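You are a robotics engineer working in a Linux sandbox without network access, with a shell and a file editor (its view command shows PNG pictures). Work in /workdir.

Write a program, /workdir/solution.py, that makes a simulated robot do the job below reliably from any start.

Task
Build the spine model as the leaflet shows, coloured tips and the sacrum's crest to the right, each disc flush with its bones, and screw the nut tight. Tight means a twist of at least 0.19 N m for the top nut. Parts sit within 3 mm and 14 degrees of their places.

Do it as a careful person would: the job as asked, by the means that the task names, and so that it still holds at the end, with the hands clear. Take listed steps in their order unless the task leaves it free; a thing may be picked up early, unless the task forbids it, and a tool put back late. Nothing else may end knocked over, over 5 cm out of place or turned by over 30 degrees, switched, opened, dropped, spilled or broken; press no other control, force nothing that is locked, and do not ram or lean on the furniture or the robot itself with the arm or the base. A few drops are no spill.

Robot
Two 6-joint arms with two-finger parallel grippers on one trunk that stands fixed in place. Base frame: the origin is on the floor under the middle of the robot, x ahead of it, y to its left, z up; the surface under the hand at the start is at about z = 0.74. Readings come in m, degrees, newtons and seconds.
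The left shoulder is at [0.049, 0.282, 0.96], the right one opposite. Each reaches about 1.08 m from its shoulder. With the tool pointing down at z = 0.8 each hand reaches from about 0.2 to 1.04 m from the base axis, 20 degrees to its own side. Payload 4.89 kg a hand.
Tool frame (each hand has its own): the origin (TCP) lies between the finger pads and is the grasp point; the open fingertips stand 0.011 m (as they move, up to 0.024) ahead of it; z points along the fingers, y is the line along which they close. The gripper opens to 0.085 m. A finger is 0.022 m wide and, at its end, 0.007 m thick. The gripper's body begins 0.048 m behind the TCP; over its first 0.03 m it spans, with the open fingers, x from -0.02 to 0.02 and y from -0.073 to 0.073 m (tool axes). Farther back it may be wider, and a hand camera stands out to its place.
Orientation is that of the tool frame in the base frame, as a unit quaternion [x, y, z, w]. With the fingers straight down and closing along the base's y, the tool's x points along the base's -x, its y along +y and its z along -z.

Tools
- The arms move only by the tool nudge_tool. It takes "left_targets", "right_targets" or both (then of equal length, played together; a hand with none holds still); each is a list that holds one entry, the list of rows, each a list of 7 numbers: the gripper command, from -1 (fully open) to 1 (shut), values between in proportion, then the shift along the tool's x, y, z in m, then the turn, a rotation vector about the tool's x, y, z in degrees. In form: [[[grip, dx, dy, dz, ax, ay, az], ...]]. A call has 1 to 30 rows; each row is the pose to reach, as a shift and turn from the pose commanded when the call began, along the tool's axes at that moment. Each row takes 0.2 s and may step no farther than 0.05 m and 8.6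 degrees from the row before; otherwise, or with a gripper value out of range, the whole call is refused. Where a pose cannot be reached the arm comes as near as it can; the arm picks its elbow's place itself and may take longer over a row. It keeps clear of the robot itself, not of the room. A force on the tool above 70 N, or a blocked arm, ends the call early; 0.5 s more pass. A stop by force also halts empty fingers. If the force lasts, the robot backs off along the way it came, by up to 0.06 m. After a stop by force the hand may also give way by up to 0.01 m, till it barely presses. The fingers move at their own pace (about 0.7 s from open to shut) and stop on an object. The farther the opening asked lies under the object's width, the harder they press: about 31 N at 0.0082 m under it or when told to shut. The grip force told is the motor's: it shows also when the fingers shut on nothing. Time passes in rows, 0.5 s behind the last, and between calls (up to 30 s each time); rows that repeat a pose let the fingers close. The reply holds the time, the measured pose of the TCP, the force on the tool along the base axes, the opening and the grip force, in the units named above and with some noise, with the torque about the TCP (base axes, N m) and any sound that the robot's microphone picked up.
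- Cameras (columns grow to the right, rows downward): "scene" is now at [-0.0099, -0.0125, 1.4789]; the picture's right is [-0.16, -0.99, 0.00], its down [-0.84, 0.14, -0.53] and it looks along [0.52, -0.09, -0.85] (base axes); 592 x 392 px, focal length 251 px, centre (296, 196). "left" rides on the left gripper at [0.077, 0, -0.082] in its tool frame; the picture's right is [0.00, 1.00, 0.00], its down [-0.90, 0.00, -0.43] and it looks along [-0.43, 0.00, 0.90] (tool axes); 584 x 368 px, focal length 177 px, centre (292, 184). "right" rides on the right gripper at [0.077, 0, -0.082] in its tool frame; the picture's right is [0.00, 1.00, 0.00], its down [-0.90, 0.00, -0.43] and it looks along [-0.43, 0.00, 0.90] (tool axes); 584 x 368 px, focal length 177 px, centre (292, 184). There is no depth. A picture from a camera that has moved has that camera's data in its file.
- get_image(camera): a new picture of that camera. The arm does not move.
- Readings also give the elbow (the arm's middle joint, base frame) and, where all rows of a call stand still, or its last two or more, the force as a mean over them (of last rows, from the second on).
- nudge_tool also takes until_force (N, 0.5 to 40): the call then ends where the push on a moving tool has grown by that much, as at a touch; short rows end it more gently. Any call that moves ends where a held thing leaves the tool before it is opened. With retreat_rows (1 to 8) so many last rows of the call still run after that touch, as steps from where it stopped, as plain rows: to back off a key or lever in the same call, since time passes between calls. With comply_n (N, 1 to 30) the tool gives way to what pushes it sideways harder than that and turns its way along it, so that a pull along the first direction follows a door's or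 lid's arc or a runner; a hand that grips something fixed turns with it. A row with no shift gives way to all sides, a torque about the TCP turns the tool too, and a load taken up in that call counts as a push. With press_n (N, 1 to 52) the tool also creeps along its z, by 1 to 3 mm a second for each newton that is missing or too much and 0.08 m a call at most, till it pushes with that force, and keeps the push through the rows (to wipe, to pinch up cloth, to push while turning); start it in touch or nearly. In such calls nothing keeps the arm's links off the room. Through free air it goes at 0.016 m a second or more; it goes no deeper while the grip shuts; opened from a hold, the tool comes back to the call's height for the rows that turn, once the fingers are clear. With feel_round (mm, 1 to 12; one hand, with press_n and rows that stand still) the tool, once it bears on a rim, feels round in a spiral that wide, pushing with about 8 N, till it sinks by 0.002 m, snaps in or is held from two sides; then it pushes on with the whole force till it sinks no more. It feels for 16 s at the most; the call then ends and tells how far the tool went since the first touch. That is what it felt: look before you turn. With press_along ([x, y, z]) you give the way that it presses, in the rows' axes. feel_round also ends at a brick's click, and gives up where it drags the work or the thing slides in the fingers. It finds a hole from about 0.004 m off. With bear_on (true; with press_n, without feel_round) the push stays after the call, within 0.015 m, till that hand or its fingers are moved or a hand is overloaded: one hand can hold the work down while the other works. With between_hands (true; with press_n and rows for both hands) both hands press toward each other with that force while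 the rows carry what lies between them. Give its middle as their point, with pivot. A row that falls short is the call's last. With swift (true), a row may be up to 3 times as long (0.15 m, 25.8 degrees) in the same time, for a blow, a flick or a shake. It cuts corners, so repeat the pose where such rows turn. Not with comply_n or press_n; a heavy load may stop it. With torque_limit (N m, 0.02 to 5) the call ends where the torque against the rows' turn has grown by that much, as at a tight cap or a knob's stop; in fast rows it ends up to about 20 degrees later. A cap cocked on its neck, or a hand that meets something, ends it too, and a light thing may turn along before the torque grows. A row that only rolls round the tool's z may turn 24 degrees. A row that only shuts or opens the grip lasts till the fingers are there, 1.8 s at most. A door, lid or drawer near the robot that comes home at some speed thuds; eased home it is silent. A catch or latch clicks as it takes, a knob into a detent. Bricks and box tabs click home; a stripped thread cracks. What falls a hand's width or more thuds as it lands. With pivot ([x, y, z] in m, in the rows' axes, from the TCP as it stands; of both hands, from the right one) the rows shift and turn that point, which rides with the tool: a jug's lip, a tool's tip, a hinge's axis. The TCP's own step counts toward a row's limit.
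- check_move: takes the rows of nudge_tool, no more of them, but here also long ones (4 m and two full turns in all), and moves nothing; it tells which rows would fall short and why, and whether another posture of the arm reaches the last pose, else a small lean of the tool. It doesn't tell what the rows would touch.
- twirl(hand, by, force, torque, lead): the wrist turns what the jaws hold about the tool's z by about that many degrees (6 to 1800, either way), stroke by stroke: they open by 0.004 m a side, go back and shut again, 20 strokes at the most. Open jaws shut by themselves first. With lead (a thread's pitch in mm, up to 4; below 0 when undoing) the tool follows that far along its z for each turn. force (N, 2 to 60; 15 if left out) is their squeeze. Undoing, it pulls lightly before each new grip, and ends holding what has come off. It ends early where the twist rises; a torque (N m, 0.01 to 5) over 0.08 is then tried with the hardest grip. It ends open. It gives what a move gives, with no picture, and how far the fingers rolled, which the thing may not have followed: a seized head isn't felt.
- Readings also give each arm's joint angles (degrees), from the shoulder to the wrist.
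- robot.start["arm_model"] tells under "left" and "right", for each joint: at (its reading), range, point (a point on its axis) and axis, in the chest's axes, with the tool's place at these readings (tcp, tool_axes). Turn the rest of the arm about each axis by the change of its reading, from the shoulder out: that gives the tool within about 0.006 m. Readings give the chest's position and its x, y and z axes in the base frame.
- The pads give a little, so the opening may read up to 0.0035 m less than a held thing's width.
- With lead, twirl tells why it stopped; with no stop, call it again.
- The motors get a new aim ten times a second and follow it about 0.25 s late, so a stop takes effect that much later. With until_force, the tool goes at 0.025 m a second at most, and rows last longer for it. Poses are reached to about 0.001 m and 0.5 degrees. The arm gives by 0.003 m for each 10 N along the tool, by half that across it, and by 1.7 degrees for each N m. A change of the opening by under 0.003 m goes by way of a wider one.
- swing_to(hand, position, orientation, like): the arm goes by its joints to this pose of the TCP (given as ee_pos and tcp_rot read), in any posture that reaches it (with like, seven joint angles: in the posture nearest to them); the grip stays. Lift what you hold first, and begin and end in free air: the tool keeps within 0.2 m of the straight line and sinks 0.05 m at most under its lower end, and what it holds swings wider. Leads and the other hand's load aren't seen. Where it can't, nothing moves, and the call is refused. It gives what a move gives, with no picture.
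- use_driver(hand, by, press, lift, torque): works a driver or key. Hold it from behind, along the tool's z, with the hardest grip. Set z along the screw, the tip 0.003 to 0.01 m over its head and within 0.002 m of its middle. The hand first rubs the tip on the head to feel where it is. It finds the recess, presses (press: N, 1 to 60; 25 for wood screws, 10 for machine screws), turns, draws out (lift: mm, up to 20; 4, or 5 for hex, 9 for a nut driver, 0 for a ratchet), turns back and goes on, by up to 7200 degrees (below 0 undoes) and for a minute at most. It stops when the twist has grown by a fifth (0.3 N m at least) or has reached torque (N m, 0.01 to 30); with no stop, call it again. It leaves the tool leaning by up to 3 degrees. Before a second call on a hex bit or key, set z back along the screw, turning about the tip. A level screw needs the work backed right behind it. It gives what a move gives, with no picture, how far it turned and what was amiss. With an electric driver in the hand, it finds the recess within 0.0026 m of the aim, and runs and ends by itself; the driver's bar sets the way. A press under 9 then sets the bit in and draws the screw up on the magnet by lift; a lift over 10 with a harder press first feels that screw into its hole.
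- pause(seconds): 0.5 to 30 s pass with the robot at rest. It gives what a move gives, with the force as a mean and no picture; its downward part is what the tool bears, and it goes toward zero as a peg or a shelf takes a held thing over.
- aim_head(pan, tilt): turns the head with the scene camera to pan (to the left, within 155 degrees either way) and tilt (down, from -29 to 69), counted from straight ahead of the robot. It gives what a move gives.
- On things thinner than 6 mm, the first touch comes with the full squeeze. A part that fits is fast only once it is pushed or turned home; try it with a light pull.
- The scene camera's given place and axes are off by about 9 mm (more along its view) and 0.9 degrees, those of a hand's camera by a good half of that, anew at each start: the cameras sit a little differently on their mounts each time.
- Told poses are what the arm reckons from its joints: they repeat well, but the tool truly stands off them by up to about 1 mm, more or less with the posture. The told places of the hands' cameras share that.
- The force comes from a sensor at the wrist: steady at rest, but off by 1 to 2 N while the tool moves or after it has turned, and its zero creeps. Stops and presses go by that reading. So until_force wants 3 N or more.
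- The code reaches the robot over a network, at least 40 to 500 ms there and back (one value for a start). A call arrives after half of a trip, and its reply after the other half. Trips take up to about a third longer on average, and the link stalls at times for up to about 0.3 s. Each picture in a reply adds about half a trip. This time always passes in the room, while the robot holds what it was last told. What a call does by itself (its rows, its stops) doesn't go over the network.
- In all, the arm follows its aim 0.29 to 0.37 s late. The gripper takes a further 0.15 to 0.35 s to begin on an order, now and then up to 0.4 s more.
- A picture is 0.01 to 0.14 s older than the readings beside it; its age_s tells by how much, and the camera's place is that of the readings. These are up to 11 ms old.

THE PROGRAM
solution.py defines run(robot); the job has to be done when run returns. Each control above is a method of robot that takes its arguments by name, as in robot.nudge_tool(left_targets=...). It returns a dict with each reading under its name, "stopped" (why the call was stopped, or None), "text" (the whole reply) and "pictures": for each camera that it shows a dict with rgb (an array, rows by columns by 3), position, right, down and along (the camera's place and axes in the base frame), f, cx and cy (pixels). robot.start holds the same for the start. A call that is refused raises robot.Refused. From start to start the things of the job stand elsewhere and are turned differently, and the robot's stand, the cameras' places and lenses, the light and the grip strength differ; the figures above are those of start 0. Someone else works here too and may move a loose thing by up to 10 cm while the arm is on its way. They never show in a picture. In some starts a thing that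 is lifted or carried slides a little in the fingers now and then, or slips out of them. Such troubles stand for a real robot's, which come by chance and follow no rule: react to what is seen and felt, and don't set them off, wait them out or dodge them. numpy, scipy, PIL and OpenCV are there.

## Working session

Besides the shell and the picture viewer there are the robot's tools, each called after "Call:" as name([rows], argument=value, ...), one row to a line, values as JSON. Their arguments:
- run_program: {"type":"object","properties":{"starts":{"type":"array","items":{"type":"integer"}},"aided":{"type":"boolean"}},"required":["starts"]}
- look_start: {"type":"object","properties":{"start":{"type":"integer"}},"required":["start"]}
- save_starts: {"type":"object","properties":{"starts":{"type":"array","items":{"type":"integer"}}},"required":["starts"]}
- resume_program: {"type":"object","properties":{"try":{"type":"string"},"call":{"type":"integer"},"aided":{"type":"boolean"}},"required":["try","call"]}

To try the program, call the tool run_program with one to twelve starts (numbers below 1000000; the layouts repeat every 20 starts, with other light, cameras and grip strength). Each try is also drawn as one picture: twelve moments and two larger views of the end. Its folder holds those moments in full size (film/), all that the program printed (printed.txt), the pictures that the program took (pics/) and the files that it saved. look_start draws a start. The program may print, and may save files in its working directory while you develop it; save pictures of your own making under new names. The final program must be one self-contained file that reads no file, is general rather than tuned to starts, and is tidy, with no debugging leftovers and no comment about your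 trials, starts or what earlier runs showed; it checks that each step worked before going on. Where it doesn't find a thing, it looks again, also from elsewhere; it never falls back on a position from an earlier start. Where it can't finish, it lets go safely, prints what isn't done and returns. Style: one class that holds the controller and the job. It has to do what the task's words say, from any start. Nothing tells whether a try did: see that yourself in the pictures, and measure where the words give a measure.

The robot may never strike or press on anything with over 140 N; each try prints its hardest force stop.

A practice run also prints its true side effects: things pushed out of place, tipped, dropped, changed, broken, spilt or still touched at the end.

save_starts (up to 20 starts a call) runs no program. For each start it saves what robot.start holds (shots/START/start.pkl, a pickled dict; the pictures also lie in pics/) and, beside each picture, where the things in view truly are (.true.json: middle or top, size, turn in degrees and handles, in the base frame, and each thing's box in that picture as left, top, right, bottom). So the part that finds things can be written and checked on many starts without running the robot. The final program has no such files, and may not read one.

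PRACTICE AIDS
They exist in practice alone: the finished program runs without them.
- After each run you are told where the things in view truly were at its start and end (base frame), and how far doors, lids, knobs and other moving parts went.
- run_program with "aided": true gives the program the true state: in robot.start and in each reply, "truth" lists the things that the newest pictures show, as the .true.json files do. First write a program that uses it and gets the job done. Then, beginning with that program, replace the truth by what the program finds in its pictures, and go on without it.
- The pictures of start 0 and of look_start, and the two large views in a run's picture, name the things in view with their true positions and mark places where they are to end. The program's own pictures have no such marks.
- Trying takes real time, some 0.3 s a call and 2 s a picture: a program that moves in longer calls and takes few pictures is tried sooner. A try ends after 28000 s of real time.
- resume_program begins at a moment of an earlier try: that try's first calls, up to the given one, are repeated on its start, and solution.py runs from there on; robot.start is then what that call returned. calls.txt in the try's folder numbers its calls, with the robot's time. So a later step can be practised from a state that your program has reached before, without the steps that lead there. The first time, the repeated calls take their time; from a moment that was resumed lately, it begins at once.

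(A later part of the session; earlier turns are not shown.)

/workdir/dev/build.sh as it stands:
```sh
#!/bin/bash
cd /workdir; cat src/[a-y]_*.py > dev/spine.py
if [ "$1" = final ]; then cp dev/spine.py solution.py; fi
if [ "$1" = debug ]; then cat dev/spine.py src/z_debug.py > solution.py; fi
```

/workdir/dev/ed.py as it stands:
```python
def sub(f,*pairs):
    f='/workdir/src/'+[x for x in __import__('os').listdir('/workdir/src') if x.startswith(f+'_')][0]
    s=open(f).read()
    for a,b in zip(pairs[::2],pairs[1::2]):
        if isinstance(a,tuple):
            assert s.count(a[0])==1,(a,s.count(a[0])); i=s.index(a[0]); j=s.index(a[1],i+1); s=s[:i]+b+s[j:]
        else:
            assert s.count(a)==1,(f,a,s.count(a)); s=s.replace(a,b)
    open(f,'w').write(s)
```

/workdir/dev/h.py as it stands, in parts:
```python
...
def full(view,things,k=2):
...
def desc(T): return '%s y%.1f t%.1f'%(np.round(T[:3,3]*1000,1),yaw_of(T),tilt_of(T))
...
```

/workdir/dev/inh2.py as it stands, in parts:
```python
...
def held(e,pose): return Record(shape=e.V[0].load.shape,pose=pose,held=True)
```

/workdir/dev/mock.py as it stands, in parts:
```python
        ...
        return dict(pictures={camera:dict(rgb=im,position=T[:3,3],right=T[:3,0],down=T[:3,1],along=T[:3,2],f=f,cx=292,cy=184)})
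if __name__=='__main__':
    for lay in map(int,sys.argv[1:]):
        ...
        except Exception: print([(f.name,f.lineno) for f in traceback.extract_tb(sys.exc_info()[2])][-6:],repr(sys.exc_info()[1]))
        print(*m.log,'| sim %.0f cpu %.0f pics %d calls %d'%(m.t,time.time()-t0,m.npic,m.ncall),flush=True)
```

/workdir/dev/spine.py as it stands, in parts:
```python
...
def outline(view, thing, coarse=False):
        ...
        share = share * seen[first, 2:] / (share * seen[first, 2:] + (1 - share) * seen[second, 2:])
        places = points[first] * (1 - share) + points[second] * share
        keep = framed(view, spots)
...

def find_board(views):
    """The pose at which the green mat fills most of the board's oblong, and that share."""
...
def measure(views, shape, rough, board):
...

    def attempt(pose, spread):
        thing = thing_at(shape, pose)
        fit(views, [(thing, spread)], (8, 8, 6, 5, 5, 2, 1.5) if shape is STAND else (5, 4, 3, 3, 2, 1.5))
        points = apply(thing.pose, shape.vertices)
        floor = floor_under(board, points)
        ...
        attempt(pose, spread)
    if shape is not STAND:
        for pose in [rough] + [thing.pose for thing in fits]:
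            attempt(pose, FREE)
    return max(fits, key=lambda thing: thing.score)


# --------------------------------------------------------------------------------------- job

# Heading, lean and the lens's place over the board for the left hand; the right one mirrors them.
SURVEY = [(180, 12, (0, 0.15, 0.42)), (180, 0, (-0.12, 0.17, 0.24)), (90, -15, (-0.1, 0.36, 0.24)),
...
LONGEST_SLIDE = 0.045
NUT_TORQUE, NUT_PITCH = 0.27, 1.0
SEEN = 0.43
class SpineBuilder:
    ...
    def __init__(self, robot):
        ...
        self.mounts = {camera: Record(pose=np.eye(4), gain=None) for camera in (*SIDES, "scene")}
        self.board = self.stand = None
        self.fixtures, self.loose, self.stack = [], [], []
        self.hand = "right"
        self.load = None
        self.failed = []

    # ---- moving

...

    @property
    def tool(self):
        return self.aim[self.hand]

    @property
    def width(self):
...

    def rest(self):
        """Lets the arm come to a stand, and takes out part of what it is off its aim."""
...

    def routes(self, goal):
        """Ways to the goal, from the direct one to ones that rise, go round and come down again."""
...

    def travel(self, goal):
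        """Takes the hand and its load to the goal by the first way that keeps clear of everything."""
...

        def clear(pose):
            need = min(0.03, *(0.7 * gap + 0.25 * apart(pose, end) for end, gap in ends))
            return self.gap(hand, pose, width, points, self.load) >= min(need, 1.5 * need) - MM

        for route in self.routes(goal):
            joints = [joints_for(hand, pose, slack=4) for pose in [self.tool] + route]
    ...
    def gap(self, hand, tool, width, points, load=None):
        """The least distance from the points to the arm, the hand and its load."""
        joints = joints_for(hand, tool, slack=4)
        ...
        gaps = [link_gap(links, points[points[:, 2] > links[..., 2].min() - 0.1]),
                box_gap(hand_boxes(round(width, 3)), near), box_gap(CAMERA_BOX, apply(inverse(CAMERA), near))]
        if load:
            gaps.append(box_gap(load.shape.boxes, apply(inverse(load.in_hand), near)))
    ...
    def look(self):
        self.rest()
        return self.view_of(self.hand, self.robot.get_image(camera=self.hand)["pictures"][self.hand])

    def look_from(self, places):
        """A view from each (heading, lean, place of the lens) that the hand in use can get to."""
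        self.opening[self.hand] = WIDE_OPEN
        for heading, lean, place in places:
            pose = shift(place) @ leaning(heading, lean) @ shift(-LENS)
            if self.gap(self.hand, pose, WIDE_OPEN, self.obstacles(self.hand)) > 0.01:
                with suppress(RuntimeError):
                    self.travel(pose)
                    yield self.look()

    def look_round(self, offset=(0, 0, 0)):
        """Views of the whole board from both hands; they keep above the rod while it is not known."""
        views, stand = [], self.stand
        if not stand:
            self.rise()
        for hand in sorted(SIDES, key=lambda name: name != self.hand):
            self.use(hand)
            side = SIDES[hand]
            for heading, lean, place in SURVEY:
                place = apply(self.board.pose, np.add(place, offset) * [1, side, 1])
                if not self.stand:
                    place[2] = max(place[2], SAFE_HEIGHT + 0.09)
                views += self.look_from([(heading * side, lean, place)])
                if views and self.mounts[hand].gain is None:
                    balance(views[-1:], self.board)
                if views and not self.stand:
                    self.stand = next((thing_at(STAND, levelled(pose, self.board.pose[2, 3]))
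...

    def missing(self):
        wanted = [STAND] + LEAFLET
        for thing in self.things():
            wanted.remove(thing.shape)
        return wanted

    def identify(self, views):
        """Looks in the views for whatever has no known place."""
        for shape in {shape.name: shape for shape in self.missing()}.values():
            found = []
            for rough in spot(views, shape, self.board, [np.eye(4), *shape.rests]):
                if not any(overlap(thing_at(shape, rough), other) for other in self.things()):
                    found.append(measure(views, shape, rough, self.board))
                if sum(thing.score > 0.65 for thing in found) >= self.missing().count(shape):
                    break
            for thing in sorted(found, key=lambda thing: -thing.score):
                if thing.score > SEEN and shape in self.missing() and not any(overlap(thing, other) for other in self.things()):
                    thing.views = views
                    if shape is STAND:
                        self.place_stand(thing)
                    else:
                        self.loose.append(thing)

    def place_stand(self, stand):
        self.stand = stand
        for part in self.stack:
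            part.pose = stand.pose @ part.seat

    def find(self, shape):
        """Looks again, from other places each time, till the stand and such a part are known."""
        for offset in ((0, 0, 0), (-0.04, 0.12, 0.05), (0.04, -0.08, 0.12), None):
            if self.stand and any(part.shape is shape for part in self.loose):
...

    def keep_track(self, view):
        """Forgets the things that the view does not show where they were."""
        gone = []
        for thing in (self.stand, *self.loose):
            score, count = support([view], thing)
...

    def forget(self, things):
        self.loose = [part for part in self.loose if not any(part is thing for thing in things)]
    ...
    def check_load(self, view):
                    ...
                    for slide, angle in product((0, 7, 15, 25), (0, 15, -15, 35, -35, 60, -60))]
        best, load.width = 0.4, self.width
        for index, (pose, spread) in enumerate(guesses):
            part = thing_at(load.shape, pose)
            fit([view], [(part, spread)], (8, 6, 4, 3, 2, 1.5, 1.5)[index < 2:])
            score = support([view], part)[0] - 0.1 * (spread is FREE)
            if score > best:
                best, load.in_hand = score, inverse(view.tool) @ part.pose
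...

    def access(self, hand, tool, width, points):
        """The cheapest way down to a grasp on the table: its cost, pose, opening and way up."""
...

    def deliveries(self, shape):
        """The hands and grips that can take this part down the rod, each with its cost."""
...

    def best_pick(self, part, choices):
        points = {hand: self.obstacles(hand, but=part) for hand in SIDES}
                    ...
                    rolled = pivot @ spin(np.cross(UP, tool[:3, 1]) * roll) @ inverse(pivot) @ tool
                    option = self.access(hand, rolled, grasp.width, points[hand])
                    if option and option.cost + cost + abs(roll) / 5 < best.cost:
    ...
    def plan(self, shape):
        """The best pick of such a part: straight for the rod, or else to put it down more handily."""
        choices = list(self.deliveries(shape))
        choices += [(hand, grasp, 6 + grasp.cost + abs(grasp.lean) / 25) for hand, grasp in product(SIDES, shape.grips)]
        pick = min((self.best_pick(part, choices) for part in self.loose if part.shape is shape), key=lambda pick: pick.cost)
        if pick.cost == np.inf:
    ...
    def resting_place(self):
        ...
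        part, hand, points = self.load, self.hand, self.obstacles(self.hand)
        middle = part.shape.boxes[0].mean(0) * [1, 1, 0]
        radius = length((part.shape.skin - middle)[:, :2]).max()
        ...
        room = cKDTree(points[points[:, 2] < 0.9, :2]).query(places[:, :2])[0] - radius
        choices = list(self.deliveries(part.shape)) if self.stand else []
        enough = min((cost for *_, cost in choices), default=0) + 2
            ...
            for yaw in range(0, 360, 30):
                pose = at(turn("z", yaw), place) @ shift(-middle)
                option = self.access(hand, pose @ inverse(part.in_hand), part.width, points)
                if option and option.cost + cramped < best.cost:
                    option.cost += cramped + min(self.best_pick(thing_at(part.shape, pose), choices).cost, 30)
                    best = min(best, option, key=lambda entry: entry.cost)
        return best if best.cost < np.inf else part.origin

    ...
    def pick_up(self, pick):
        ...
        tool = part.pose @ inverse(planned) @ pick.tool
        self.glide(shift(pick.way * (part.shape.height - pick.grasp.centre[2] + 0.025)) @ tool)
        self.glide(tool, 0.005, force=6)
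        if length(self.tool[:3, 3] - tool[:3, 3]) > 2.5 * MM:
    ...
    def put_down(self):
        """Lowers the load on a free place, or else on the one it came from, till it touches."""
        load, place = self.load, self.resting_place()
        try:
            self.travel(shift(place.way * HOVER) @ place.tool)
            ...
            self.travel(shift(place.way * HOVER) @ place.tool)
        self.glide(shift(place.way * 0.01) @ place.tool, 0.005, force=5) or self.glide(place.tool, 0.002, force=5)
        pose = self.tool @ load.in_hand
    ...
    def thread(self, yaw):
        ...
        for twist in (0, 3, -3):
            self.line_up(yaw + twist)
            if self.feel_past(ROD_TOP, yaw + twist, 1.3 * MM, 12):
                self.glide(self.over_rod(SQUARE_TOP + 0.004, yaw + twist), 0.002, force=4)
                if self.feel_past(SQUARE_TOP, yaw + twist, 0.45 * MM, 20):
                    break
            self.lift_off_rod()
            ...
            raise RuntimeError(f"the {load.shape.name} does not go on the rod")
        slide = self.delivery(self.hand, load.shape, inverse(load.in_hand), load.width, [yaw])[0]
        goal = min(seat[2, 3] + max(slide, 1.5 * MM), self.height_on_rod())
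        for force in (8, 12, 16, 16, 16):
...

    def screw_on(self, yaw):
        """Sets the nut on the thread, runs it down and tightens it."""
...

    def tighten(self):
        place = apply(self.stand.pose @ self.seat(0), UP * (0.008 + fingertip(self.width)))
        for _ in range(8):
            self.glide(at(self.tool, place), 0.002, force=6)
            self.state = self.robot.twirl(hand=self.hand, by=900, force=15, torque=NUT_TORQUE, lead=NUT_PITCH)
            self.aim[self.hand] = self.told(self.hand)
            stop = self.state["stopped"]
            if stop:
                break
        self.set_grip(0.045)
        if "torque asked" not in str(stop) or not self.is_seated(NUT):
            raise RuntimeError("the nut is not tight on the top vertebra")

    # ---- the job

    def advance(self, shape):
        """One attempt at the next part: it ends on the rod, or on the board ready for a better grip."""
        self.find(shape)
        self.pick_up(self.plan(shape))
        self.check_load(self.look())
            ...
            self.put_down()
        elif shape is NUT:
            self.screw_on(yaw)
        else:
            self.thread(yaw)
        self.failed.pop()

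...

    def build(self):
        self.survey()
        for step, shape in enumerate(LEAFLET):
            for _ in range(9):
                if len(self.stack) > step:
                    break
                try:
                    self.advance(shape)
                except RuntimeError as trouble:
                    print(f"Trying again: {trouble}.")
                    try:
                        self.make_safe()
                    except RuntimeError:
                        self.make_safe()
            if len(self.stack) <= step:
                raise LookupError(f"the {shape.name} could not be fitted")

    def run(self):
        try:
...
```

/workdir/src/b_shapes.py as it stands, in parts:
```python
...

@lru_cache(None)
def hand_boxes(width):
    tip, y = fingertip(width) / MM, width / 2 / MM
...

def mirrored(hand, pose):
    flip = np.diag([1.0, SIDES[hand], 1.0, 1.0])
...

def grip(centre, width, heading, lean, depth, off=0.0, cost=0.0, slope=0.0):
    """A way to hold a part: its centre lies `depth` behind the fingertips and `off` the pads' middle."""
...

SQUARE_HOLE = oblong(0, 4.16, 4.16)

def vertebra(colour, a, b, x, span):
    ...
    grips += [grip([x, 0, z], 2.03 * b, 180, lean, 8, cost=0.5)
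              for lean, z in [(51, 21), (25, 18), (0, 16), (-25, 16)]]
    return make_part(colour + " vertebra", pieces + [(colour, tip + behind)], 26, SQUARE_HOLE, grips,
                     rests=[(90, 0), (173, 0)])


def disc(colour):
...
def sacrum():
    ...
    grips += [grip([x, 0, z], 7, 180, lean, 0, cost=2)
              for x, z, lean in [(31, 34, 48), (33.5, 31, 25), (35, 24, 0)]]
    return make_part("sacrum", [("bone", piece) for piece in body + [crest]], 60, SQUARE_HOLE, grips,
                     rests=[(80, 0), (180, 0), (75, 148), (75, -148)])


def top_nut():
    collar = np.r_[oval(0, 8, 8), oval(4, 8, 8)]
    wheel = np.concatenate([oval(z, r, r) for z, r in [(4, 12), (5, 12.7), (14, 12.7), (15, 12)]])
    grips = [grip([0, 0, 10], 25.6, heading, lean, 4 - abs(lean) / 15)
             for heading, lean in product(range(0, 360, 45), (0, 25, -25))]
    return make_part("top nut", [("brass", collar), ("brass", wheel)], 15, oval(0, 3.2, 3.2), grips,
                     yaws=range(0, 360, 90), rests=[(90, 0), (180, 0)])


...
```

```bash
cd /workdir/dev && cat > e2.py <<'E'
from ed import sub
sub('b',('def grip(centre','SQUARE_HOLE ='),'''def grip(centre, width, heading, lean, depth, off=0.0, cost=0.0, slope=0.0, rest=(0, 0)):
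    """A way to hold a part: its centre lies `depth` behind the fingertips and `off` the pads' middle.

    The rest is how the part is put down from this grip: upright, or a step nearer to that."""
    tool = shift(np.array(centre) * MM) @ turn("y", -slope) @ leaning(heading, lean)
    tool = tool @ shift(off * MM, 0, depth * MM - fingertip(width * MM))
    return Record(tool=tool, width=width * MM, centre=np.array(centre) * MM, lean=lean, cost=cost,
                  rest=lying(*rest))


''',
'''(0, 16), (-25, 16)]]
''','''(0, 16), (-25, 16)]]
    grips.append(grip([x, 0, 20], 2.03 * b, 0, -38, 8, cost=1))
    grips += [grip([x, 0, 7], 2.03 * b, heading, lean, 8, cost=8, rest=(90, 0))
              for heading, lean in [(0, -125), (180, 138)]]
''',
'''(35, 24, 0)]]
''','''(35, 24, 0)]]
    for side in (1, -1):
        grips += [grip([x, 0, z], 7, 90 + 90 * side, lean * side, 0, cost=8, rest=(82, 0))
                  for x, z, lean in [(25, 36, 85), (27, 34, 130)]]
        grips += [grip([2, 0, 30], 60, 90 * side, 80 * way, 2, cost=10, slope=90, rest=(88, -45 * side * way))
                  for way in (1, -1)]
''',
'''product(range(0, 360, 45), (0, 25, -25))]
''','''product(range(0, 360, 45), (0, 25, -25))]
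    grips += [grip([0, 0, 10], 25.6, 90 + 90 * side, lean * side, 0.5, cost=cost, rest=(lean - 45, 0))
              for side in (1, -1) for lean, cost in [(45, 1), (135, 8)]]
''',
'''@lru_cache(None)
def hand_corners(width):''','''@lru_cache(None)
def hand_corners(width):''',
'''def mirrored(hand, pose):''','''BULGES = np.r_[hand_corners(0)[hand_corners(0)[:, 2] < -0.08], apply(CAMERA, points_of(*CAMERA_BOX[0].T))]


def mirrored(hand, pose):''')
sub('d','''    def attempt(pose, spread):
        thing = thing_at(shape, pose)
        fit(views, [(thing, spread)], (8, 8, 6, 5, 5, 2, 1.5) if shape is STAND else (5, 4, 3, 3, 2, 1.5))
''','''    def attempt(pose, spread, wide=shape is STAND):
        thing = thing_at(shape, pose)
        fit(views, [(thing, spread)], (10, 8, 8, 6, 5, 5, 3, 2, 1.5) if wide else (5, 4, 3, 3, 2, 1.5))
''',
('''    if shape is not STAND:
        for pose in [rough]''','    return max(fits'),'''    if shape is not STAND:
        for pose in [rough] + [thing.pose for thing in fits]:
            attempt(pose, FREE)
        reached = 0.18
        while reached + 0.02 < max(thing.score for thing in fits) < 0.5:
            best = max(fits, key=lambda thing: thing.score)
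            reached = best.score
            attempt(best.pose, FREE, wide=True)
''')
sub('e','NUT_TORQUE, NUT_PITCH = 0.27, 1.0','NUT_TORQUE, TIGHT, NUT_PITCH = 0.3, 0.2, 1.0',
'''        self.failed = []
''','''        self.failed = []
        self.unseen = 0
''',
'''    def rest(self):''','''    @property
    def due(self):
        return LEAFLET[len(self.stack)]

    def rest(self):''',
('    def routes(self, goal):','            stops = '),'''    def routes(self, goal, above):
        """Ways to the goal, from the direct one to ones that rise, go round and come down again."""
        hand, start = self.hand, self.tool
        heights = [above] + [height for height in (0.9, 0.98, 1.06, 1.12, 1.2) if height > above]
        for detour, height, straight in product(DETOURS, heights, (True, False)):
''',
'def travel(self, goal):','def travel(self, goal, above=0.0):',
'''            return self.gap(hand, pose, width, points, self.load) >= min(need, 1.5 * need) - MM
''','''            gap = self.gap(hand, pose, width, points, self.load)
            return gap >= min(need, 1.5 * need) - MM and pose[2, 3] > lowest
''',
'''
        def clear(pose):''','''        lowest = min(self.tool[2, 3], goal[2, 3], TABLE_HEIGHT + 0.11) - 0.008

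        def clear(pose):''',
'self.routes(goal):','self.routes(goal, above):',
'"""The least distance from the points to the arm, the hand and its load."""','"""The least distance from the points to the arm, the hand and its load, or the table to the wrist."""',
'''                box_gap(hand_boxes(round(width, 3)), near), box_gap(CAMERA_BOX, apply(inverse(CAMERA), near))]
''','''                box_gap(hand_boxes(round(width, 3)), near), box_gap(CAMERA_BOX, apply(inverse(CAMERA), near)),
                min(links[..., 2].min() - 0.05, apply(tool, BULGES)[:, 2].min()) - TABLE_HEIGHT - BOARD_THICKNESS]
''',
'''        self.opening[self.hand] = WIDE_OPEN
        for heading''','''        if not self.load:
            self.opening[self.hand] = WIDE_OPEN
        for heading''',
'WIDE_OPEN, self.obstacles(self.hand)) > 0.01','WIDE_OPEN, self.obstacles(self.hand), self.load) > 0.01',
'key=lambda name: name != self.hand):','key=lambda name: name != self.hand)[:1 if self.load else 2]:',
'SAFE_HEIGHT + 0.09)','SAFE_HEIGHT + (0.14 if self.load else 0.09))',
('    def missing(self):','    def place_stand'),'''    def missing(self):
        wanted = [STAND] + LEAFLET
        for thing in filter(None, (*self.things(), self.load)):
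            wanted.remove(thing.shape)
        return wanted

    def is_new(self, thing):
        return not any(overlap(thing, other) for other in self.things())

    def identify(self, views, thorough=False):
        """Looks in the views for whatever has no known place; if thorough, also for fallen parts."""
        for shape in {shape.name: shape for shape in self.missing()}.values():
            roughs = spot(views, shape, self.board, [np.eye(4), *(shape.rests if thorough else ())])
            if thorough and self.stand and shape is self.due and shape is not NUT:
                roughs = [*roughs, self.stand.pose @ shift(UP * SQUARE_TOP)]
            found = []
            for rough in roughs:
                if self.is_new(thing_at(shape, rough)):
                    found.append(measure(views, shape, rough, self.board))
                if not thorough and sum(thing.score > 0.65 for thing in found) >= self.missing().count(shape):
                    break
            for thing in sorted(found, key=lambda thing: -thing.score):
                if thing.score > SEEN and shape in self.missing() and self.is_new(thing):
                    thing.views = views
                    if shape is STAND:
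                        self.place_stand(thing)
                    else:
                        self.loose.append(thing)
        self.unseen = len(self.missing())

''',
('    def find(self, shape):','    def keep_track'),'''    def find(self):
        """Looks again, from other places each time, if a thing has got lost or one that is needed is unknown."""
        for offset in ((0, 0, 0), (-0.04, 0.12, 0.05), (0.04, -0.08, 0.12), None):
            at_hand = self.stand and any(part.shape is self.due for part in self.loose)
            if at_hand and len(self.missing()) <= self.unseen:
                return
            if offset:
                views = self.look_round(offset)
                self.forget([thing for thing in self.things() if is_gone(views, thing)])
                if self.stand and self.due is not NUT and self.due in self.missing():
                    self.is_seated(views)
                self.identify(views, thorough=True)
        raise LookupError(f"the {self.due.name if self.stand else 'stand'} is nowhere to be seen")

''',
('        gone = []\n','    def forget('),'''        gone = [thing for thing in (self.stand, *self.loose) if is_gone([view], thing)]
        if gone:
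            self.forget(gone)
            raise RuntimeError(f"the {gone[0].shape.name} is no longer where it was")

''',
'''0.1 * (spread is FREE)
''','''doubt * (spread is FREE)
''',
'''        best, load.width = 0.4, self.width
''','''        best, load.width = 0.4, self.width
        doubt = 0.1 if load.shape.height > 0.02 else 0.18
''',
('    def access(self','        lifts = '),'''    def access(self, hand, tool, width, points, part):
        """The cheapest way down to a grasp of a part at this pose: its cost, pose, opening and way up."""
        if tool[2, 2] > -0.5 or abs(tool[2, 1]) > 0.75:
            return None
        way = UP - tool[:3, 1] * tool[2, 1] if tilt_of(part) < 45 else -tool[:3, 2]
        way /= length(way)
''',
'self.access(hand, rolled, grasp.width, points[hand])','self.access(hand, rolled, grasp.width, points[hand], part.pose)',
('    def deliveries(self','    def best_pick'),'''    def choices(self, shape):
        """The hands and grips for a part, each with its cost: low if it can go straight down the rod so."""
        for hand, grasp in product(SIDES, shape.grips):
            slide = self.delivery(hand, shape, grasp.tool, grasp.width)[0] if self.stand else np.inf
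            extra = max(slide - 0.007, 0) * 100 if slide <= LONGEST_SLIDE else 6 + abs(grasp.lean) / 25
            yield hand, grasp, grasp.cost + extra

''',
('        choices = list(self.deliveries(shape))','        pick = min('),'        choices = list(self.choices(shape))\n',
('        middle = part.shape.boxes[0]','        places = '),'''        rest = part.origin.grasp.rest
        low, high = box_round(apply(rest, part.shape.vertices))
        rest = at(rest, -np.r_[(low + high)[:2] / 2, low[2]])
        radius = length(apply(rest, part.shape.skin)[:, :2]).max()
''',
'choices = list(self.deliveries(part.shape)) if self.stand else []','choices = list(self.choices(part.shape))',
'place) @ shift(-middle)','place) @ rest',
'part.width, points)\n','part.width, points, pose)\n',
'''        self.glide(shift(pick.way * (part.shape.height - pick.grasp.centre[2] + 0.025)) @ tool)
''','''        top = (part.shape.vertices - pick.grasp.centre) @ part.pose[2, :3]
        self.glide(shift(pick.way * min(top.max() + 0.022, HOVER)) @ tool)
''',
'''        load, place = self.load, self.resting_place()
''','''        if not self.stand:
            self.identify(self.look_round())
        load, place = self.load, self.resting_place()
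''',
'self.glide(shift(place.way * 0.01) @ place.tool, 0.005, force=5) or self.glide(place.tool, 0.002, force=5)','self.glide(place.tool, 0.003, force=5)',
'''            self.travel(pose)
            views.append(self.look())
        stand =''','''            self.travel(pose, above=pose[2, 3])
            views.append(self.look())
        stand =''',
'''            self.rise()
            self.stand = None
''','''            self.stand = None
''',
'''            self.line_up(yaw + twist)
''','''            self.line_up(yaw + twist)
            slide = self.delivery(self.hand, load.shape, inverse(load.in_hand), load.width, [yaw])[0]
            if slide > LONGEST_SLIDE + 0.015:
                raise RuntimeError(f"the {load.shape.name} has shifted in the fingers")
''',
'''        slide = self.delivery(self.hand, load.shape, inverse(load.in_hand), load.width, [yaw])[0]
        goal =''','        goal =',
('        self.rest()\n        if not self.is_seated(load','    def screw_on'),'''        self.rest()

    def is_seated(self, views):
        """Whether the views show the next part in its place; it then counts as built in."""
        seat = self.stand.pose @ self.seat(0)
        part = thing_at(self.due, seat)
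        fit(views, [(part, (0.5, 0.5, 2, 0.1, 0.1, 0.1 if part.shape is NUT else 4))])
        miss = inverse(seat) @ part.pose
        seated = support(views, part)[0] > SEEN and abs(miss[2, 3]) < 3 * MM and abs(yaw_of(miss)) < 12
        if seated:
            part.seat = self.seat(yaw_of(miss))
            self.stack.append(part)
        return seated

    def check_seat(self):
        """Draws the hand back and looks, from up to three sides, whether the part is in its place."""
        top = apply(self.stand.pose @ self.seat(0), UP * self.due.height)
        heading = np.degrees(np.arctan2(self.tool[0, 1], -self.tool[1, 1]))
        self.rise(max(self.tool[2, 3], top[2]) + 0.04)
        places = ((angle, 40, apply(at(turn("z", angle), top), np.array([-0.11, 0, 0.15])))
                  for angle in heading + np.array([0, 40, -40, 80, -80, 120, -120, 160, -160]))
        views = []
        for view in islice(self.look_from(places), 3):
            views.append(view)
            if self.is_seated(views):
                return
        raise RuntimeError(f"the {self.due.name} is not seen on its seat")

''',
('    def tighten(self):','    # ---- the job'),'''    def tighten(self):
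        """Twirls the nut till the wrist feels the full torque, or the fingers have twice slipped on it."""
        place = apply(self.stand.pose @ self.seat(0), UP * (0.008 + fingertip(self.width)))
        torques = []
        for _ in range(7):
            self.glide(at(self.tool, place), 0.002, force=6)
            self.state = self.robot.twirl(hand=self.hand, by=900, force=15, torque=NUT_TORQUE, lead=NUT_PITCH)
            self.aim[self.hand] = self.told(self.hand)
            stop = self.state["stopped"] or ""
            torques += [NUT_TORQUE] if "torque asked" in stop else map(float, re.findall(r"([\\d.]+) N m", stop))
            if NUT_TORQUE in torques or sum(torque >= TIGHT for torque in torques) > 1:
                break
        self.set_grip(0.045)
        if max(torques, default=0) < TIGHT:
            raise RuntimeError("the nut does not get tight")

''',
('    def advance(self, shape):','        self.pick_up('),'''    def advance(self):
        """One attempt at the next part: it ends on the rod, or on the board ready for a better grip."""
        self.find()
        shape = self.due
''',
('''        elif shape is NUT:
            self.screw_on''','        self.failed.pop()'),'''        else:
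            fit_on = self.screw_on if shape is NUT else self.thread
            fit_on(yaw)
            self.check_seat()
''',
('    def build(self):','    def run(self):'),'''    def build(self):
        self.survey()
        attempts, troubled = [], False
        while len(self.stack) < len(LEAFLET):
            attempts.append(len(self.stack))
            if attempts.count(len(self.stack)) > 12:
                raise LookupError(f"the {self.due.name} could not be fitted")
            try:
                if troubled:
                    self.make_safe()
                self.advance()
                troubled = False
            except RuntimeError as trouble:
                print(f"Trying again: {trouble}.")
                troubled = True

''')
sub('d','def find_board(views):','''def is_gone(views, thing):
    """Whether the views show the thing's place well, but not the thing."""
    score, count = support(views, thing)
    if count <= 40 or score >= 0.3:
        return False
    copy = thing_at(thing.shape, thing.pose)
    fit(views, [(copy, (1, 1, 0.5, 0.05, 0.05, 1))], (3, 2))
    return support(views, copy)[0] < 0.3


def find_board(views):''')
E
python e2.py && ./build.sh debug && export OMP_NUM_THREADS=1 && (timeout 560 python mock.py 0 5 21 > /tmp/a.txt & timeout 560 python mock.py 7 13 25 > /tmp/b.txt; wait); cat /tmp/a.txt /tmp/b.txt
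```

```text
--- 0
The spine model is built and its nut is tight.
Rsac:48/1 Rtea:48/1 Rred:48/1 Rred:48/1 Rora:51/1 Rtea:48/5 Ryel:25/1 Ltea:48/5 Lgre:48/1 Ltea:25/1 Rblu:25/1 (put) Ltop:0/4 | sim 860 cpu 65 pics 89 calls 370
--- 5
The spine model is built and its nut is tight.
Lsac:48/1 Ltea:48/1 Rred:51/1 Rred:48/0 Rora:48/1 Rtea:48/5 Ryel:48/1 Ltea:48/5 Lgre:48/1 Ltea:25/1 Rblu:48/1 Rtop:0/4 | sim 869 cpu 58 pics 85 calls 368
--- 21
Trying again: the fingers shut to 0.003 m, which is not the teal disc's width.
The spine model is built and its nut is tight.
Lsac:48/1 Ltea:48/1 Rred:51/1 Rred:48/0 Lora:25/17 Rtea:48/5 Ryel:51/1 Rtea:48/5 Rgre:0/6 (put) Rtea:25/1 Lblu:48/1 Rtop:0/3 | sim 938 cpu 57 pics 99 calls 401
--- 7
The spine model is built and its nut is tight.
Lsac:48/1 Ltea:48/1 Rred:51/1 Rred:48/0 Lora:38/1 Ltea:48/5 Ryel:25/1 Rtea:48/5 Lgre:48/1 Ltea:25/1 Rblu:25/1 Rtop:0/4 | sim 849 cpu 52 pics 85 calls 361
--- 13
The spine model is built and its nut is tight.
(put) Rsac:48/1 Rtea:48/1 Rred:48/1 Rred:48/0 Lora:48/1 Ltea:48/5 Ryel:48/1 Ltea:48/5 Lgre:48/1 Rtea:25/1 Rblu:0/1 (put) Ltop:0/4 | sim 914 cpu 69 pics 93 calls 393
--- 25
The spine model is built and its nut is tight.
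Rsac:48/1 Rtea:48/1 Rred:51/1 Rred:48/0 Lora:48/1 Rtea:48/5 Ryel:48/1 Rtea:48/5 Rgre:0/6 Rtea:25/1 Rblu:25/1 Ltop:0/4 | sim 830 cpu 52 pics 85 calls 358
```

```bash
cd /workdir/dev && cat > mock2.py <<'E'
from mock import *
import mock
class M2(Mock):
    def grip(s,h,w):
        t=s.held and s.held[1]; super().grip(h,w)
        if t and not s.held and s.log[-1]=='(put)':
            if t.shape is SACRUM and 60<tilt_of(t.pose)<120:
                c=apply(t.pose,t.shape.skin.mean(0)); z=t.pose[:3,2]; R=turn('z',np.degrees(np.arctan2(-z[1],-z[0])))@lying(82,0); t.pose=at(R,c-apply(R,t.shape.skin.mean(0))); t.pose[2,3]+=s.board[2,3]-apply(t.pose,t.shape.vertices)[:,2].min()
            s.log[-1]='(put%.0f)'%tilt_of(t.pose)
def run(lay,mode):
    m=M2(lay%20,lay,lay>=20); done=set()
    def hook(s,h):
        if mode=='drop' and s.held and s.T[h][2,3]>.93 and s.held[1].shape.name not in done:
            t=s.held[1]; done.add(t.shape.name)
            if t.shape in (SACRUM,NUT) or s.rng.random()<.3:
                rest=t.shape.rests[s.rng.integers(len(t.shape.rests))]; s.scatter(t,rest); s.held=None; s.w[h]=0; s.log.append('<drop %.0f>'%tilt_of(rest)); return True
        if mode=='stand' and s.held and s.T[h][2,3]>.93 and len(s.log)>=lay%5 and not done:
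            done.add(1); on=[t for t in s.th if length((t.pose-s.stand.pose)[:2,3])<.004]
            for t in on: t.pose=shift([.07,-.06][lay%2],0,0)@t.pose
            s.log.append('<moved>')
    m.hook=hook; t0=time.time(); print('---',lay)
    try: sp.run(m)
    except Exception: print([(f.name,f.lineno) for f in traceback.extract_tb(sys.exc_info()[2])][-6:],repr(sys.exc_info()[1]))
    print(*m.log,'| sim %.0f cpu %.0f pics %d calls %d'%(m.t,time.time()-t0,m.npic,m.ncall),flush=True)
if __name__=='__main__':
    for lay in map(int,sys.argv[2:]): run(lay,sys.argv[1])
E
cat > s1.py <<'E'
from h import *
def test(V,stand,stack):
    sh=LEAFLET[len(stack)]; seat=stand.pose@shift(UP*(PLATE_TOP+sum(p.shape.height for p in stack))); part=thing_at(sh,seat)
    fit(V,[(part,(0.5,0.5,2,0.1,0.1,0.1 if sh is NUT else 4))]); miss=inverse(seat)@part.pose
    return '%.0f/%.0f/%.0f'%(100*support(V,part)[0],miss[2,3]*1000,100*paint_match(V,sh,seat[None])[0])
for r in sys.argv[1:]:
    S,board=views(r); A=[];B=[]
    for k,v in S.items():
        if 'is_seated' in v.who or 'check_seat' in v.who:
            A.append(test([v],v.stand,v.stack))
            if len(v.stack)<11: B.append(test([v],v.stand,v.stack+[thing_at(LEAFLET[len(v.stack)],0)]))
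    print(r,'\n there',*A,'\n absent',*B)
    K=[k for k in S if 'look_round' in S[k].who and 'survey' not in S[k].who]
    for i in range(0,len(K),12): V=[S[k] for k in K[i:i+12]]; print(' round',len(V[0].stack),test(V,V[0].stand,V[0].stack))
E
export OMP_NUM_THREADS=1; (timeout 570 python mock2.py drop 0 5 7 > /tmp/a.txt & (python s1.py 014_start15 014_start2 014_start7 014_start12 014_start16 014_start6;  timeout 450 python mock2.py stand 0 3 6) > /tmp/b.txt; wait); cat /tmp/a.txt /tmp/b.txt
```

```text
--- 0
Trying again: the sacrum has left the fingers.
Trying again: the red vertebra has left the fingers.
Trying again: the red disc has left the fingers.
Not done, as no hand can get at the red disc. Still to fit: red disc, orange vertebra, teal disc, yellow vertebra, teal disc, green vertebra, teal disc, blue vertebra, top nut.
<drop 75> Rsac:49/1 Rtea:48/1 <drop 90> Rred:51/1 <drop 90> | sim 524 cpu 45 pics 76 calls 238
--- 5
Trying again: the sacrum has left the fingers.
Not done, as no hand can get at the sacrum. Still to fit: sacrum, teal disc, red vertebra, red disc, orange vertebra, teal disc, yellow vertebra, teal disc, green vertebra, teal disc, blue vertebra, top nut.
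<drop 180> | sim 167 cpu 28 pics 28 calls 75
--- 7
Trying again: the sacrum has left the fingers.
Trying again: the teal disc has left the fingers.
Trying again: the yellow vertebra has left the fingers.
Not done, as no hand can get at the teal disc. Still to fit: teal disc, blue vertebra, top nut.
<drop 75> (put82) (put82) Rsac:48/1 <drop 90> Ltea:48/1 Rred:51/1 Rred:48/0 Lora:38/1 Ltea:48/5 <drop 173> (put90) Ryel:51/1 Ltea:48/1 Lgre:48/1 | sim 1019 cpu 72 pics 136 calls 474
014_start15 
 there 81/-1/76 91/-1/69 72/-2/0 77/-0/76 69/1/74 80/0/73 74/-1/0 74/-0/69 83/-1/45 73/-1/54 82/-0/58 
 absent 20/-0/0 20/-0/0 20/-0/0 20/1/0 26/-1/1 24/-0/0 17/-1/0 30/0/1 19/-1/0 29/-1/0 21/2/1
 round 7 16/-0/0
 round 9 18/-0/0
 round 9 16/-0/0
 round 11 87/-1/81
 round 11 76/-1/82
 round 11 81/-1/89
014_start2 
 there 54/-0/70 75/-1/67 61/-0/73 66/-1/76 72/-0/0 84/0/74 70/-0/72 78/-1/73 72/-1/0 81/-1/73 70/-0/58 79/-1/70 
 absent 17/-0/0 15/-0/0 18/-1/0 16/-0/0 16/-1/0 25/-1/12 28/-2/0 26/-0/0 17/-1/0 19/-1/0 14/1/0
 round 0 12/0/2
014_start7 
 there 67/-1/75 79/-1/69 71/-1/74 78/-2/76 72/-1/23 73/-0/74 72/-2/0 80/-1/74 78/-1/24 78/-1/73 79/-2/45 
 absent 11/-0/0 21/-0/0 30/-1/0 21/-0/0 17/-0/0 22/-1/9 17/-1/0 20/-1/0 17/-1/0 15/0/0 16/0/1
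 round 11 79/-1/84
 round 11 74/-1/83
 round 11 74/-1/89
014_start12 
 there 76/-1/72 80/-0/72 65/-1/0 76/-0/74 83/-0/0 81/-0/75 71/-1/0 69/-1/71 77/-1/0 77/-1/74 78/-1/40 67/-1/42 
 absent 18/-0/0 20/-0/0 18/-0/0 23/-0/0 22/-1/0 25/-0/0 21/-2/0 17/-0/0 23/-2/0 18/-0/0 15/-0/1
 round 0 13/-0/2
014_start16 
 there 71/-2/76 82/-1/64 69/-1/0 78/-1/76 73/-0/0 76/-1/70 70/-1/0 82/-0/73 77/-1/5 82/-0/72 73/-1/41 
 absent 10/-0/0 17/-1/0 12/-0/0 18/-1/0 16/-1/0 22/-0/0 16/-0/0 24/-0/0 16/-1/0 11/1/0 15/-0/1
 round 11 81/-1/83
 round 11 74/-1/83
 round 11 71/-1/84
014_start6 
 there 58/-0/75 82/-1/68 65/-0/75 76/-2/76 76/-1/0 75/-0/73 74/-0/77 81/-1/74 77/-1/0 76/-1/73 84/-2/51 
 absent 18/0/0 23/-1/0 29/-1/0 21/-0/0 20/-1/0 17/-1/10 38/-2/0 22/-0/1 19/-2/0 20/-0/0 21/1/0
 round 11 79/-1/84
 round 11 79/-1/84
 round 11 78/-1/81
--- 0
Trying again: the stand is not where it was.
Not done, as no hand can get at the top nut. Still to fit: top nut.
<moved> (put0) Rsac:48/1 Rtea:48/1 Rred:48/1 Rred:48/0 Rora:51/0 Rtea:48/5 Ryel:25/1 Rtea:48/5 Rgre:48/1 Ltea:48/0 Rblu:25/1 | sim 755 cpu 55 pics 91 calls 363
--- 3
Trying again: the stand is not where it was.
The spine model is built and its nut is tight.
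Lsac:48/1 Ltea:48/1 Rred:51/1 <moved> (put0) Rred:48/0 Lora:51/1 Ltea:48/5 Ryel:48/1 Rtea:48/5 Lgre:0/5 Ltea:48/1 Rblu:25/1 Rtop:0/3 | sim 967 cpu 58 pics 109 calls 417
--- 6
Trying again: the stand is not where it was.
The spine model is built and its nut is tight.
Rsac:48/1 <moved> (put0) Rtea:48/1 Rred:51/1 Rred:48/0 Lora:48/1 Ltea:48/5 Ryel:51/1 Rtea:48/0 Lgre:48/1 Ltea:25/1 Rblu:0/1 Rtop:0/4 | sim 915 cpu 45 pics 97 calls 394
```

```bash
cd /workdir/dev && cat > p1.py <<'E'
from mock import *
def builder(m):
    b=SpineBuilder(m); b.board=thing_at(BOARD,m.board); b.stand=m.stand; b.loose=[t for t in m.th if t is not m.stand]
    b.fixtures=[apply(m.leaf,points_of([0],np.linspace(-.24,.24,33),np.arange(0,.3,.014))),apply(m.board,BOARD_PEG)]
    return b
def stacked(m,b,n):
    for sh in LEAFLET[:n]:
        t=[t for t in b.loose if t.shape is sh][0]; b.forget([t]); t.seat=b.seat(0); t.pose=b.stand.pose@t.seat; b.stack.append(t)
if __name__=='__main__':
  for n in map(int,sys.argv[1:]):
    sh=LEAFLET[n]
    for rest in [np.eye(4),*sh.rests]:
        out=[]
        for lay in range(20):
            m=Mock(lay,lay); b=builder(m); stacked(m,b,n); t=[t for t in b.loose if t.shape is sh][0]; ch=list(b.choices(sh))
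            for k in range(2):
                m.scatter(t,rest); pk=b.best_pick(t,ch); out.append(pk.cost)
        print(sh.name,'%.0f'%tilt_of(rest),'fail',sum(np.isinf(out)),'/',len(out),' '.join('%.0f'%c for c in out),flush=True)
E
export OMP_NUM_THREADS=1; (python p1.py 0 3 > /tmp/a.txt & python p1.py 2 11 > /tmp/b.txt; wait); cat /tmp/a.txt /tmp/b.txt
```

```text
sacrum 0 fail 0 / 40 2 0 6 6 2 0 6 2 2 2 0 7 0 0 0 0 0 2 2 0 0 2 0 0 0 0 7 0 0 0 0 1 2 2 0 0 0 2 0 0
sacrum 80 fail 0 / 40 2 2 9 2 17 2 17 2 9 9 2 18 2 2 17 17 18 18 2 2 9 2 3 17 2 2 9 17 18 2 2 18 18 18 9 10 18 2 2 6
sacrum 180 fail 20 / 40 19 20 20 27 inf inf 19 19 20 20 19 inf inf 20 inf 20 inf inf 19 19 20 inf 20 inf inf inf inf inf inf 19 19 19 inf inf 20 inf inf 19 inf inf
sacrum 75 fail 12 / 40 inf 27 inf inf 19 19 19 19 19 20 inf 13 inf inf 20 24 23 inf inf 20 inf 20 19 19 20 26 inf 20 20 19 19 20 20 inf 20 inf 27 20 19 20
sacrum 75 fail 14 / 40 23 21 inf 5 20 5 21 19 inf 20 inf inf 21 19 inf inf 22 inf 19 inf 20 inf 20 20 inf inf 20 19 19 5 5 20 inf 19 inf 19 inf 21 5 19
red disc 0 fail 0 / 40 0 0 1 0 2 0 0 0 0 2 2 0 0 6 0 0 1 0 2 2 0 0 0 0 0 2 2 0 0 0 0 0 8 6 0 0 7 0 0 0
red disc 90 fail 14 / 40 2 2 13 inf 5 14 inf 2 inf 13 6 2 4 11 11 3 2 inf 2 2 inf 10 inf inf 2 11 5 inf inf 2 inf 2 inf 7 inf inf 9 4 inf 2
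red vertebra 0 fail 0 / 40 0 0 1 6 8 6 4 0 0 0 0 1 0 1 1 0 1 7 0 1 0 0 6 1 6 0 0 1 4 6 0 5 1 0 0 3 0 1 6 1
red vertebra 90 fail 4 / 40 0 0 13 19 inf inf 0 1 19 1 0 19 5 19 19 2 1 20 1 0 4 4 9 24 1 10 1 19 21 1 19 0 19 19 inf 1 3 19 inf 0
red vertebra 173 fail 15 / 40 19 19 19 inf inf inf 22 19 20 19 19 inf 20 20 inf 20 19 inf 20 19 20 19 21 inf 19 20 inf inf inf 19 inf 19 inf inf inf 19 inf 19 20 20
top nut 0 fail 0 / 40 0 0 7 0 7 0 0 0 0 0 0 0 0 0 0 0 0 0 0 0 0 7 7 0 0 0 0 0 0 0 3 0 0 10 0 0 7 0 0 0
top nut 90 fail 6 / 40 9 9 9 9 inf 19 19 9 inf 9 inf 20 9 9 9 9 9 9 9 9 9 inf 26 inf 9 15 9 9 20 9 19 20 19 9 19 9 9 9 inf 9
top nut 180 fail 40 / 40 inf inf inf inf inf inf inf inf inf inf inf inf inf inf inf inf inf inf inf inf inf inf inf inf inf inf inf inf inf inf inf inf inf inf inf inf inf inf inf inf
```

```bash
cd /workdir/dev && cat > e3.py <<'E'
from ed import sub
sub('b','SQUARE_HOLE =','''def righting(width, *steps):
    """Grips across a fallen part, with the camera to either side; leans count from its top to its tip."""
    return [grip([x, 0, z], width, 90 + 90 * side, lean * side, depth, off * side, 1 + tilt / 12, rest=(tilt, 0))
            for x, z, lean, depth, off, tilt in steps for side in (1, -1)]


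SQUARE_HOLE =''',
('    grips.append(grip([x, 0, 20]','    return make_part'),'''    grips += righting(2.03 * b, (x, 20, 38, 8, 0, 0), (x, 7, 130, 8, 0, 90), (x, 10, 173, 9, 0, 173))
''',
('    for side in (1, -1):\n        grips +=','    return make_part'),'''    grips += righting(7, (25, 36, 85, 0, 0, 82), (27, 34, 130, 0, 0, 82), (35, 50, 180, 0, 0, 180))
    grips += [grip([2, 0, 30], 60, 90 * side, lean * way, 2, cost=cost, slope=90, rest=(tilt, up * side * way))
              for lean, tilt, up, cost in [(80, 88, -45, 10), (32, 75, -148, 18)]
              for side, way in product((1, -1), repeat=2)]
''',
'''(-25, 2.1, -6)]]
''','''(-25, 2.1, -6)]]
    grips += righting(46, (0, 5, 90, 5, 0, 45))
''',
('    grips += [grip([0, 0, 10], 25.6, 90','    return make_part'),'''    grips += righting(25.6, (0, 10, 45, 0.5, 0, 0), (0, 10, 135, 0.5, -5, 90), (0, 10, 180, 3.5, 0, 180))
''')
E
python e3.py && ./build.sh debug; export OMP_NUM_THREADS=1; (python p1.py 0 3 > /tmp/a.txt & python p1.py 2 11 > /tmp/b.txt; wait); cat /tmp/a.txt /tmp/b.txt | cut -c1-40;  (timeout 480 python mock2.py drop 0 5 7 > /tmp/a.txt & timeout 480 python mock2.py drop 1 2 3 > /tmp/b.txt; wait); grep -v "has left" /tmp/a.txt /tmp/b.txt -h
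```

```text
sacrum 0 fail 0 / 40 2 0 6 6 2 0 6 2 2 2
sacrum 80 fail 0 / 40 2 2 9 2 17 2 17 2 
sacrum 180 fail 1 / 40 19 19 19 27 inf 2
sacrum 75 fail 1 / 40 25 25 26 25 19 19 
sacrum 75 fail 0 / 40 23 21 26 5 20 5 21
red disc 0 fail 0 / 40 0 0 1 0 2 0 0 0 0
red disc 90 fail 1 / 40 2 2 13 19 5 14 1
red vertebra 0 fail 0 / 40 0 0 1 6 8 6 4
red vertebra 90 fail 5 / 40 0 0 13 20 in
red vertebra 173 fail 0 / 40 20 20 20 29
top nut 0 fail 0 / 40 0 0 7 0 7 0 0 0 0 
top nut 90 fail 6 / 40 9 9 9 9 inf 20 20
top nut 180 fail 4 / 40 20 20 21 20 inf 
Still running in the background as job /tmp/bash_jobs.1000/3935f6cda608 (pid 5084).
```

```bash
tail -n +14 /tmp/bash_jobs.1000/3935f6cda608/stdout
```

```text
--- 0
Trying again: the top nut lies differently from what was planned for.
The spine model is built and its nut is tight.
<drop 75> Rsac:49/1 Rtea:48/1 <drop 90> Rred:51/1 <drop 90> (put133) Lred:48/11 Lora:38/1 Ltea:48/5 <drop 90> (put90) Lyel:38/1 Ltea:48/5 Lgre:48/1 Ltea:25/1 Rblu:25/1 <drop 90> (put143) Ltop:0/22 | sim 1437 cpu 99 pics 174 calls 623
--- 5
Trying again: the fingers shut to 0.000 m, which is not the sacrum's width.
Trying again: the sacrum does not lie as expected.
Trying again: the sacrum does not lie as expected.
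Trying again: the sacrum does not lie as expected.
Trying again: the sacrum does not lie as expected.
Trying again: the sacrum does not lie as expected.
Trying again: the sacrum does not lie as expected.
Trying again: the sacrum does not lie as expected.
Trying again: the sacrum does not lie as expected.
Trying again: the sacrum does not lie as expected.
Trying again: the sacrum does not lie as expected.
Not done, as the sacrum could not be fitted. Still to fit: sacrum, teal disc, red vertebra, red disc, orange vertebra, teal disc, yellow vertebra, teal disc, green vertebra, teal disc, blue vertebra, top nut.
<drop 180> | sim 975 cpu 131 pics 170 calls 422
--- 7
Trying again: the stand is no longer where it was.
Not done, as the stand is nowhere to be seen. Still to fit: top nut.
<drop 75> (put82) (put82) Rsac:48/1 <drop 90> Ltea:48/1 Rred:51/1 Rred:48/0 Lora:38/1 Ltea:48/5 <drop 173> (put90) Ryel:51/1 Ltea:48/1 Lgre:48/1 (put135) Ltea:0/11 Rblu:25/1 <drop 180> | sim 1437 cpu 101 pics 205 calls 667
--- 1
Not done, as the sacrum could not be fitted. Still to fit: sacrum, teal disc, red vertebra, red disc, orange vertebra, teal disc, yellow vertebra, teal disc, green vertebra, teal disc, blue vertebra, top nut.
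<drop 75> (put82) (put82) (put82) (put82) (put82) (put82) (put82) (put82) (put82) (put82) (put82) | sim 473 cpu 146 pics 72 calls 242
--- 2
Not done, as no hand can get at the blue vertebra. Still to fit: blue vertebra, top nut.
(put0) <drop 75> (put82) (put82) Rsac:48/1 Rtea:48/1 <drop 173> (put173) (put89) Rred:38/2 Rred:48/0 Lora:48/1 Ltea:48/5 <drop 173> (put89) Lyel:38/1 Ltea:48/5 <drop 173> (put89) Lgre:38/1 Ltea:0/5 <drop 90> | sim 1363 cpu 114 pics 188 calls 644
```

```bash
cd /workdir/dev && cat > e4.py <<'E'
from ed import sub
sub('e',('        radius = length(apply(rest','        return best if best.cost'),'''        places = points_of(*(np.arange(0.03 - half, half - 0.029, 0.02) for half in BOARD_HALF), [0])
        places, others = apply(self.board.pose, places), cKDTree(points[points[:, 2] < 0.9, :2])
        room = others.query(places[:, :2])[0] - (high - low)[:2].min() / 2
        choices = list(self.choices(part.shape))
        enough = part.origin.grasp.cost + 3
        best = Record(cost=np.inf)
        while room.max() > 0 and best.cost > enough:
            place = places[room.argmax()]
            room[length(places - place) < 0.035] = 0
            enough += 0.3
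            for yaw in range(0, 360, 30):
                pose = at(turn("z", yaw), place) @ rest
                clear = others.query(apply(pose, part.shape.skin)[:, :2])[0].min()
                cramped = max(0.025 - clear, 0) * 100 + 2 * (abs(floor_under(self.board, apply(pose, part.shape.skin)) - place[2]) > MM).any()
                option = clear > 0.004 and self.access(hand, pose @ inverse(part.in_hand), part.width, points, pose)
                if option and option.cost + cramped < best.cost:
                    option.cost += cramped + min(self.best_pick(thing_at(part.shape, pose), choices).cost, 40)
                    best = min(best, option, key=lambda entry: entry.cost)
''')
E
python e4.py && ./build.sh debug; cat > d1.py <<'E'
from mock2 import *
g=sp.is_gone
def ig(V,t):
    r=g(V,t)
    if r and t.shape is STAND: print('gone',len(V),support(V,t)); mont([full(V[0],[t],2)],'/tmp/m.png',1,1)
    return r
sp.is_gone=ig
me=sp.measure
def m2(V,sh,*a):
    t=me(V,sh,*a)
    if sh is STAND: print('stand',desc(t.pose),t.score)
    return t
sp.measure=m2
run(7,'drop')
E
export OMP_NUM_THREADS=1; (timeout 480 python d1.py > /tmp/a.txt & timeout 480 python mock2.py drop 1 2 > /tmp/b.txt; wait); grep -v "has left" /tmp/a.txt /tmp/b.txt -h
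```

```text
--- 7
stand [514.9 -13.  748.8] y-90.0 t0.1 0.9042609992065874
stand [515.1 -13.  748.8] y-90.0 t0.0 0.917270671187275
gone 1 (np.float64(0.011533372065150753), 42)
Trying again: the stand is no longer where it was.
stand [277.1  19.7 739.8] y-0.5 t0.0 0.09559734810987222
stand [277.1 -39.5 739.8] y-0.3 t0.0 0.09336327628487633
stand [769.4  68.4 739.8] y0.1 t0.0 0.3250171721460347
stand [462.5 363.2 739.8] y-89.8 t0.0 0.09134798777021412
stand [ 480.9 -413.6  739.8] y90.0 t0.0 0.0832462424654549
stand [515.2 -13.1 748.6] y-90.0 t0.0 0.7377299407104482
stand [643.7 363.1 739.8] y-90.1 t0.0 0.07609497689038579
stand [276.   53.2 739.9] y0.7 t0.0 0.09365370202277788
stand [276.3 -95.  739.9] y-0.5 t0.0 0.09341634750139013
stand [ 794.  -136.7  739.8] y-180.0 t0.0 0.38215192024287453
stand [770.   80.9 739.8] y-0.1 t0.0 0.40010016846334073
stand [ 508.3 -388.4  739.8] y-90.1 t0.0 0.09257309348204688
stand [514.8 -12.8 748.5] y-89.9 t0.0 0.6809541494348691
stand [649.9 362.5 739.7] y-89.8 t0.0 0.06195256576754038
stand [792.8  -8.7 739.8] y179.8 t0.0 0.3904773689329038
stand [300.9 -22.8 739.8] y-180.0 t0.0 0.0999403289943142
stand [276.9 181.7 739.8] y-0.0 t0.0 0.12126747242050528
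stand [428.  364.7 739.8] y-90.0 t0.0 0.07547834107210044
stand [ 436.  -414.6  739.8] y89.7 t0.0 0.08295595376947054
stand [633.4 339.2 739.8] y89.3 t0.0 0.06133421159904718
stand [ 640.2 -413.8  739.8] y90.9 t0.0 0.06668506835366285
Not done, as the stand is nowhere to be seen. Still to fit: top nut.
<drop 75> (put82) Rsac:48/1 <drop 90> Ltea:48/1 Rred:51/1 Rred:48/0 Lora:38/1 Ltea:48/5 <drop 173> (put90) Ryel:51/1 Ltea:48/1 Lgre:48/1 (put133) Ltea:0/12 Rblu:25/1 <drop 180> | sim 1441 cpu 108 pics 201 calls 659
--- 1
Not done, as the sacrum could not be fitted. Still to fit: sacrum, teal disc, red vertebra, red disc, orange vertebra, teal disc, yellow vertebra, teal disc, green vertebra, teal disc, blue vertebra, top nut.
<drop 75> (put82) (put82) (put82) (put82) (put82) (put82) (put82) (put82) (put82) (put82) (put82) | sim 469 cpu 53 pics 72 calls 241
--- 2
Not done, as no hand can get at the blue vertebra. Still to fit: blue vertebra, top nut.
(put0) <drop 75> (put82) (put82) Rsac:48/1 Rtea:48/1 <drop 173> (put173) (put89) Rred:38/2 Rred:48/0 Lora:48/1 Ltea:48/5 <drop 173> (put89) Lyel:38/1 Ltea:48/5 <drop 173> (put89) Lgre:38/1 Ltea:0/5 <drop 90> | sim 1363 cpu 100 pics 188 calls 642
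```

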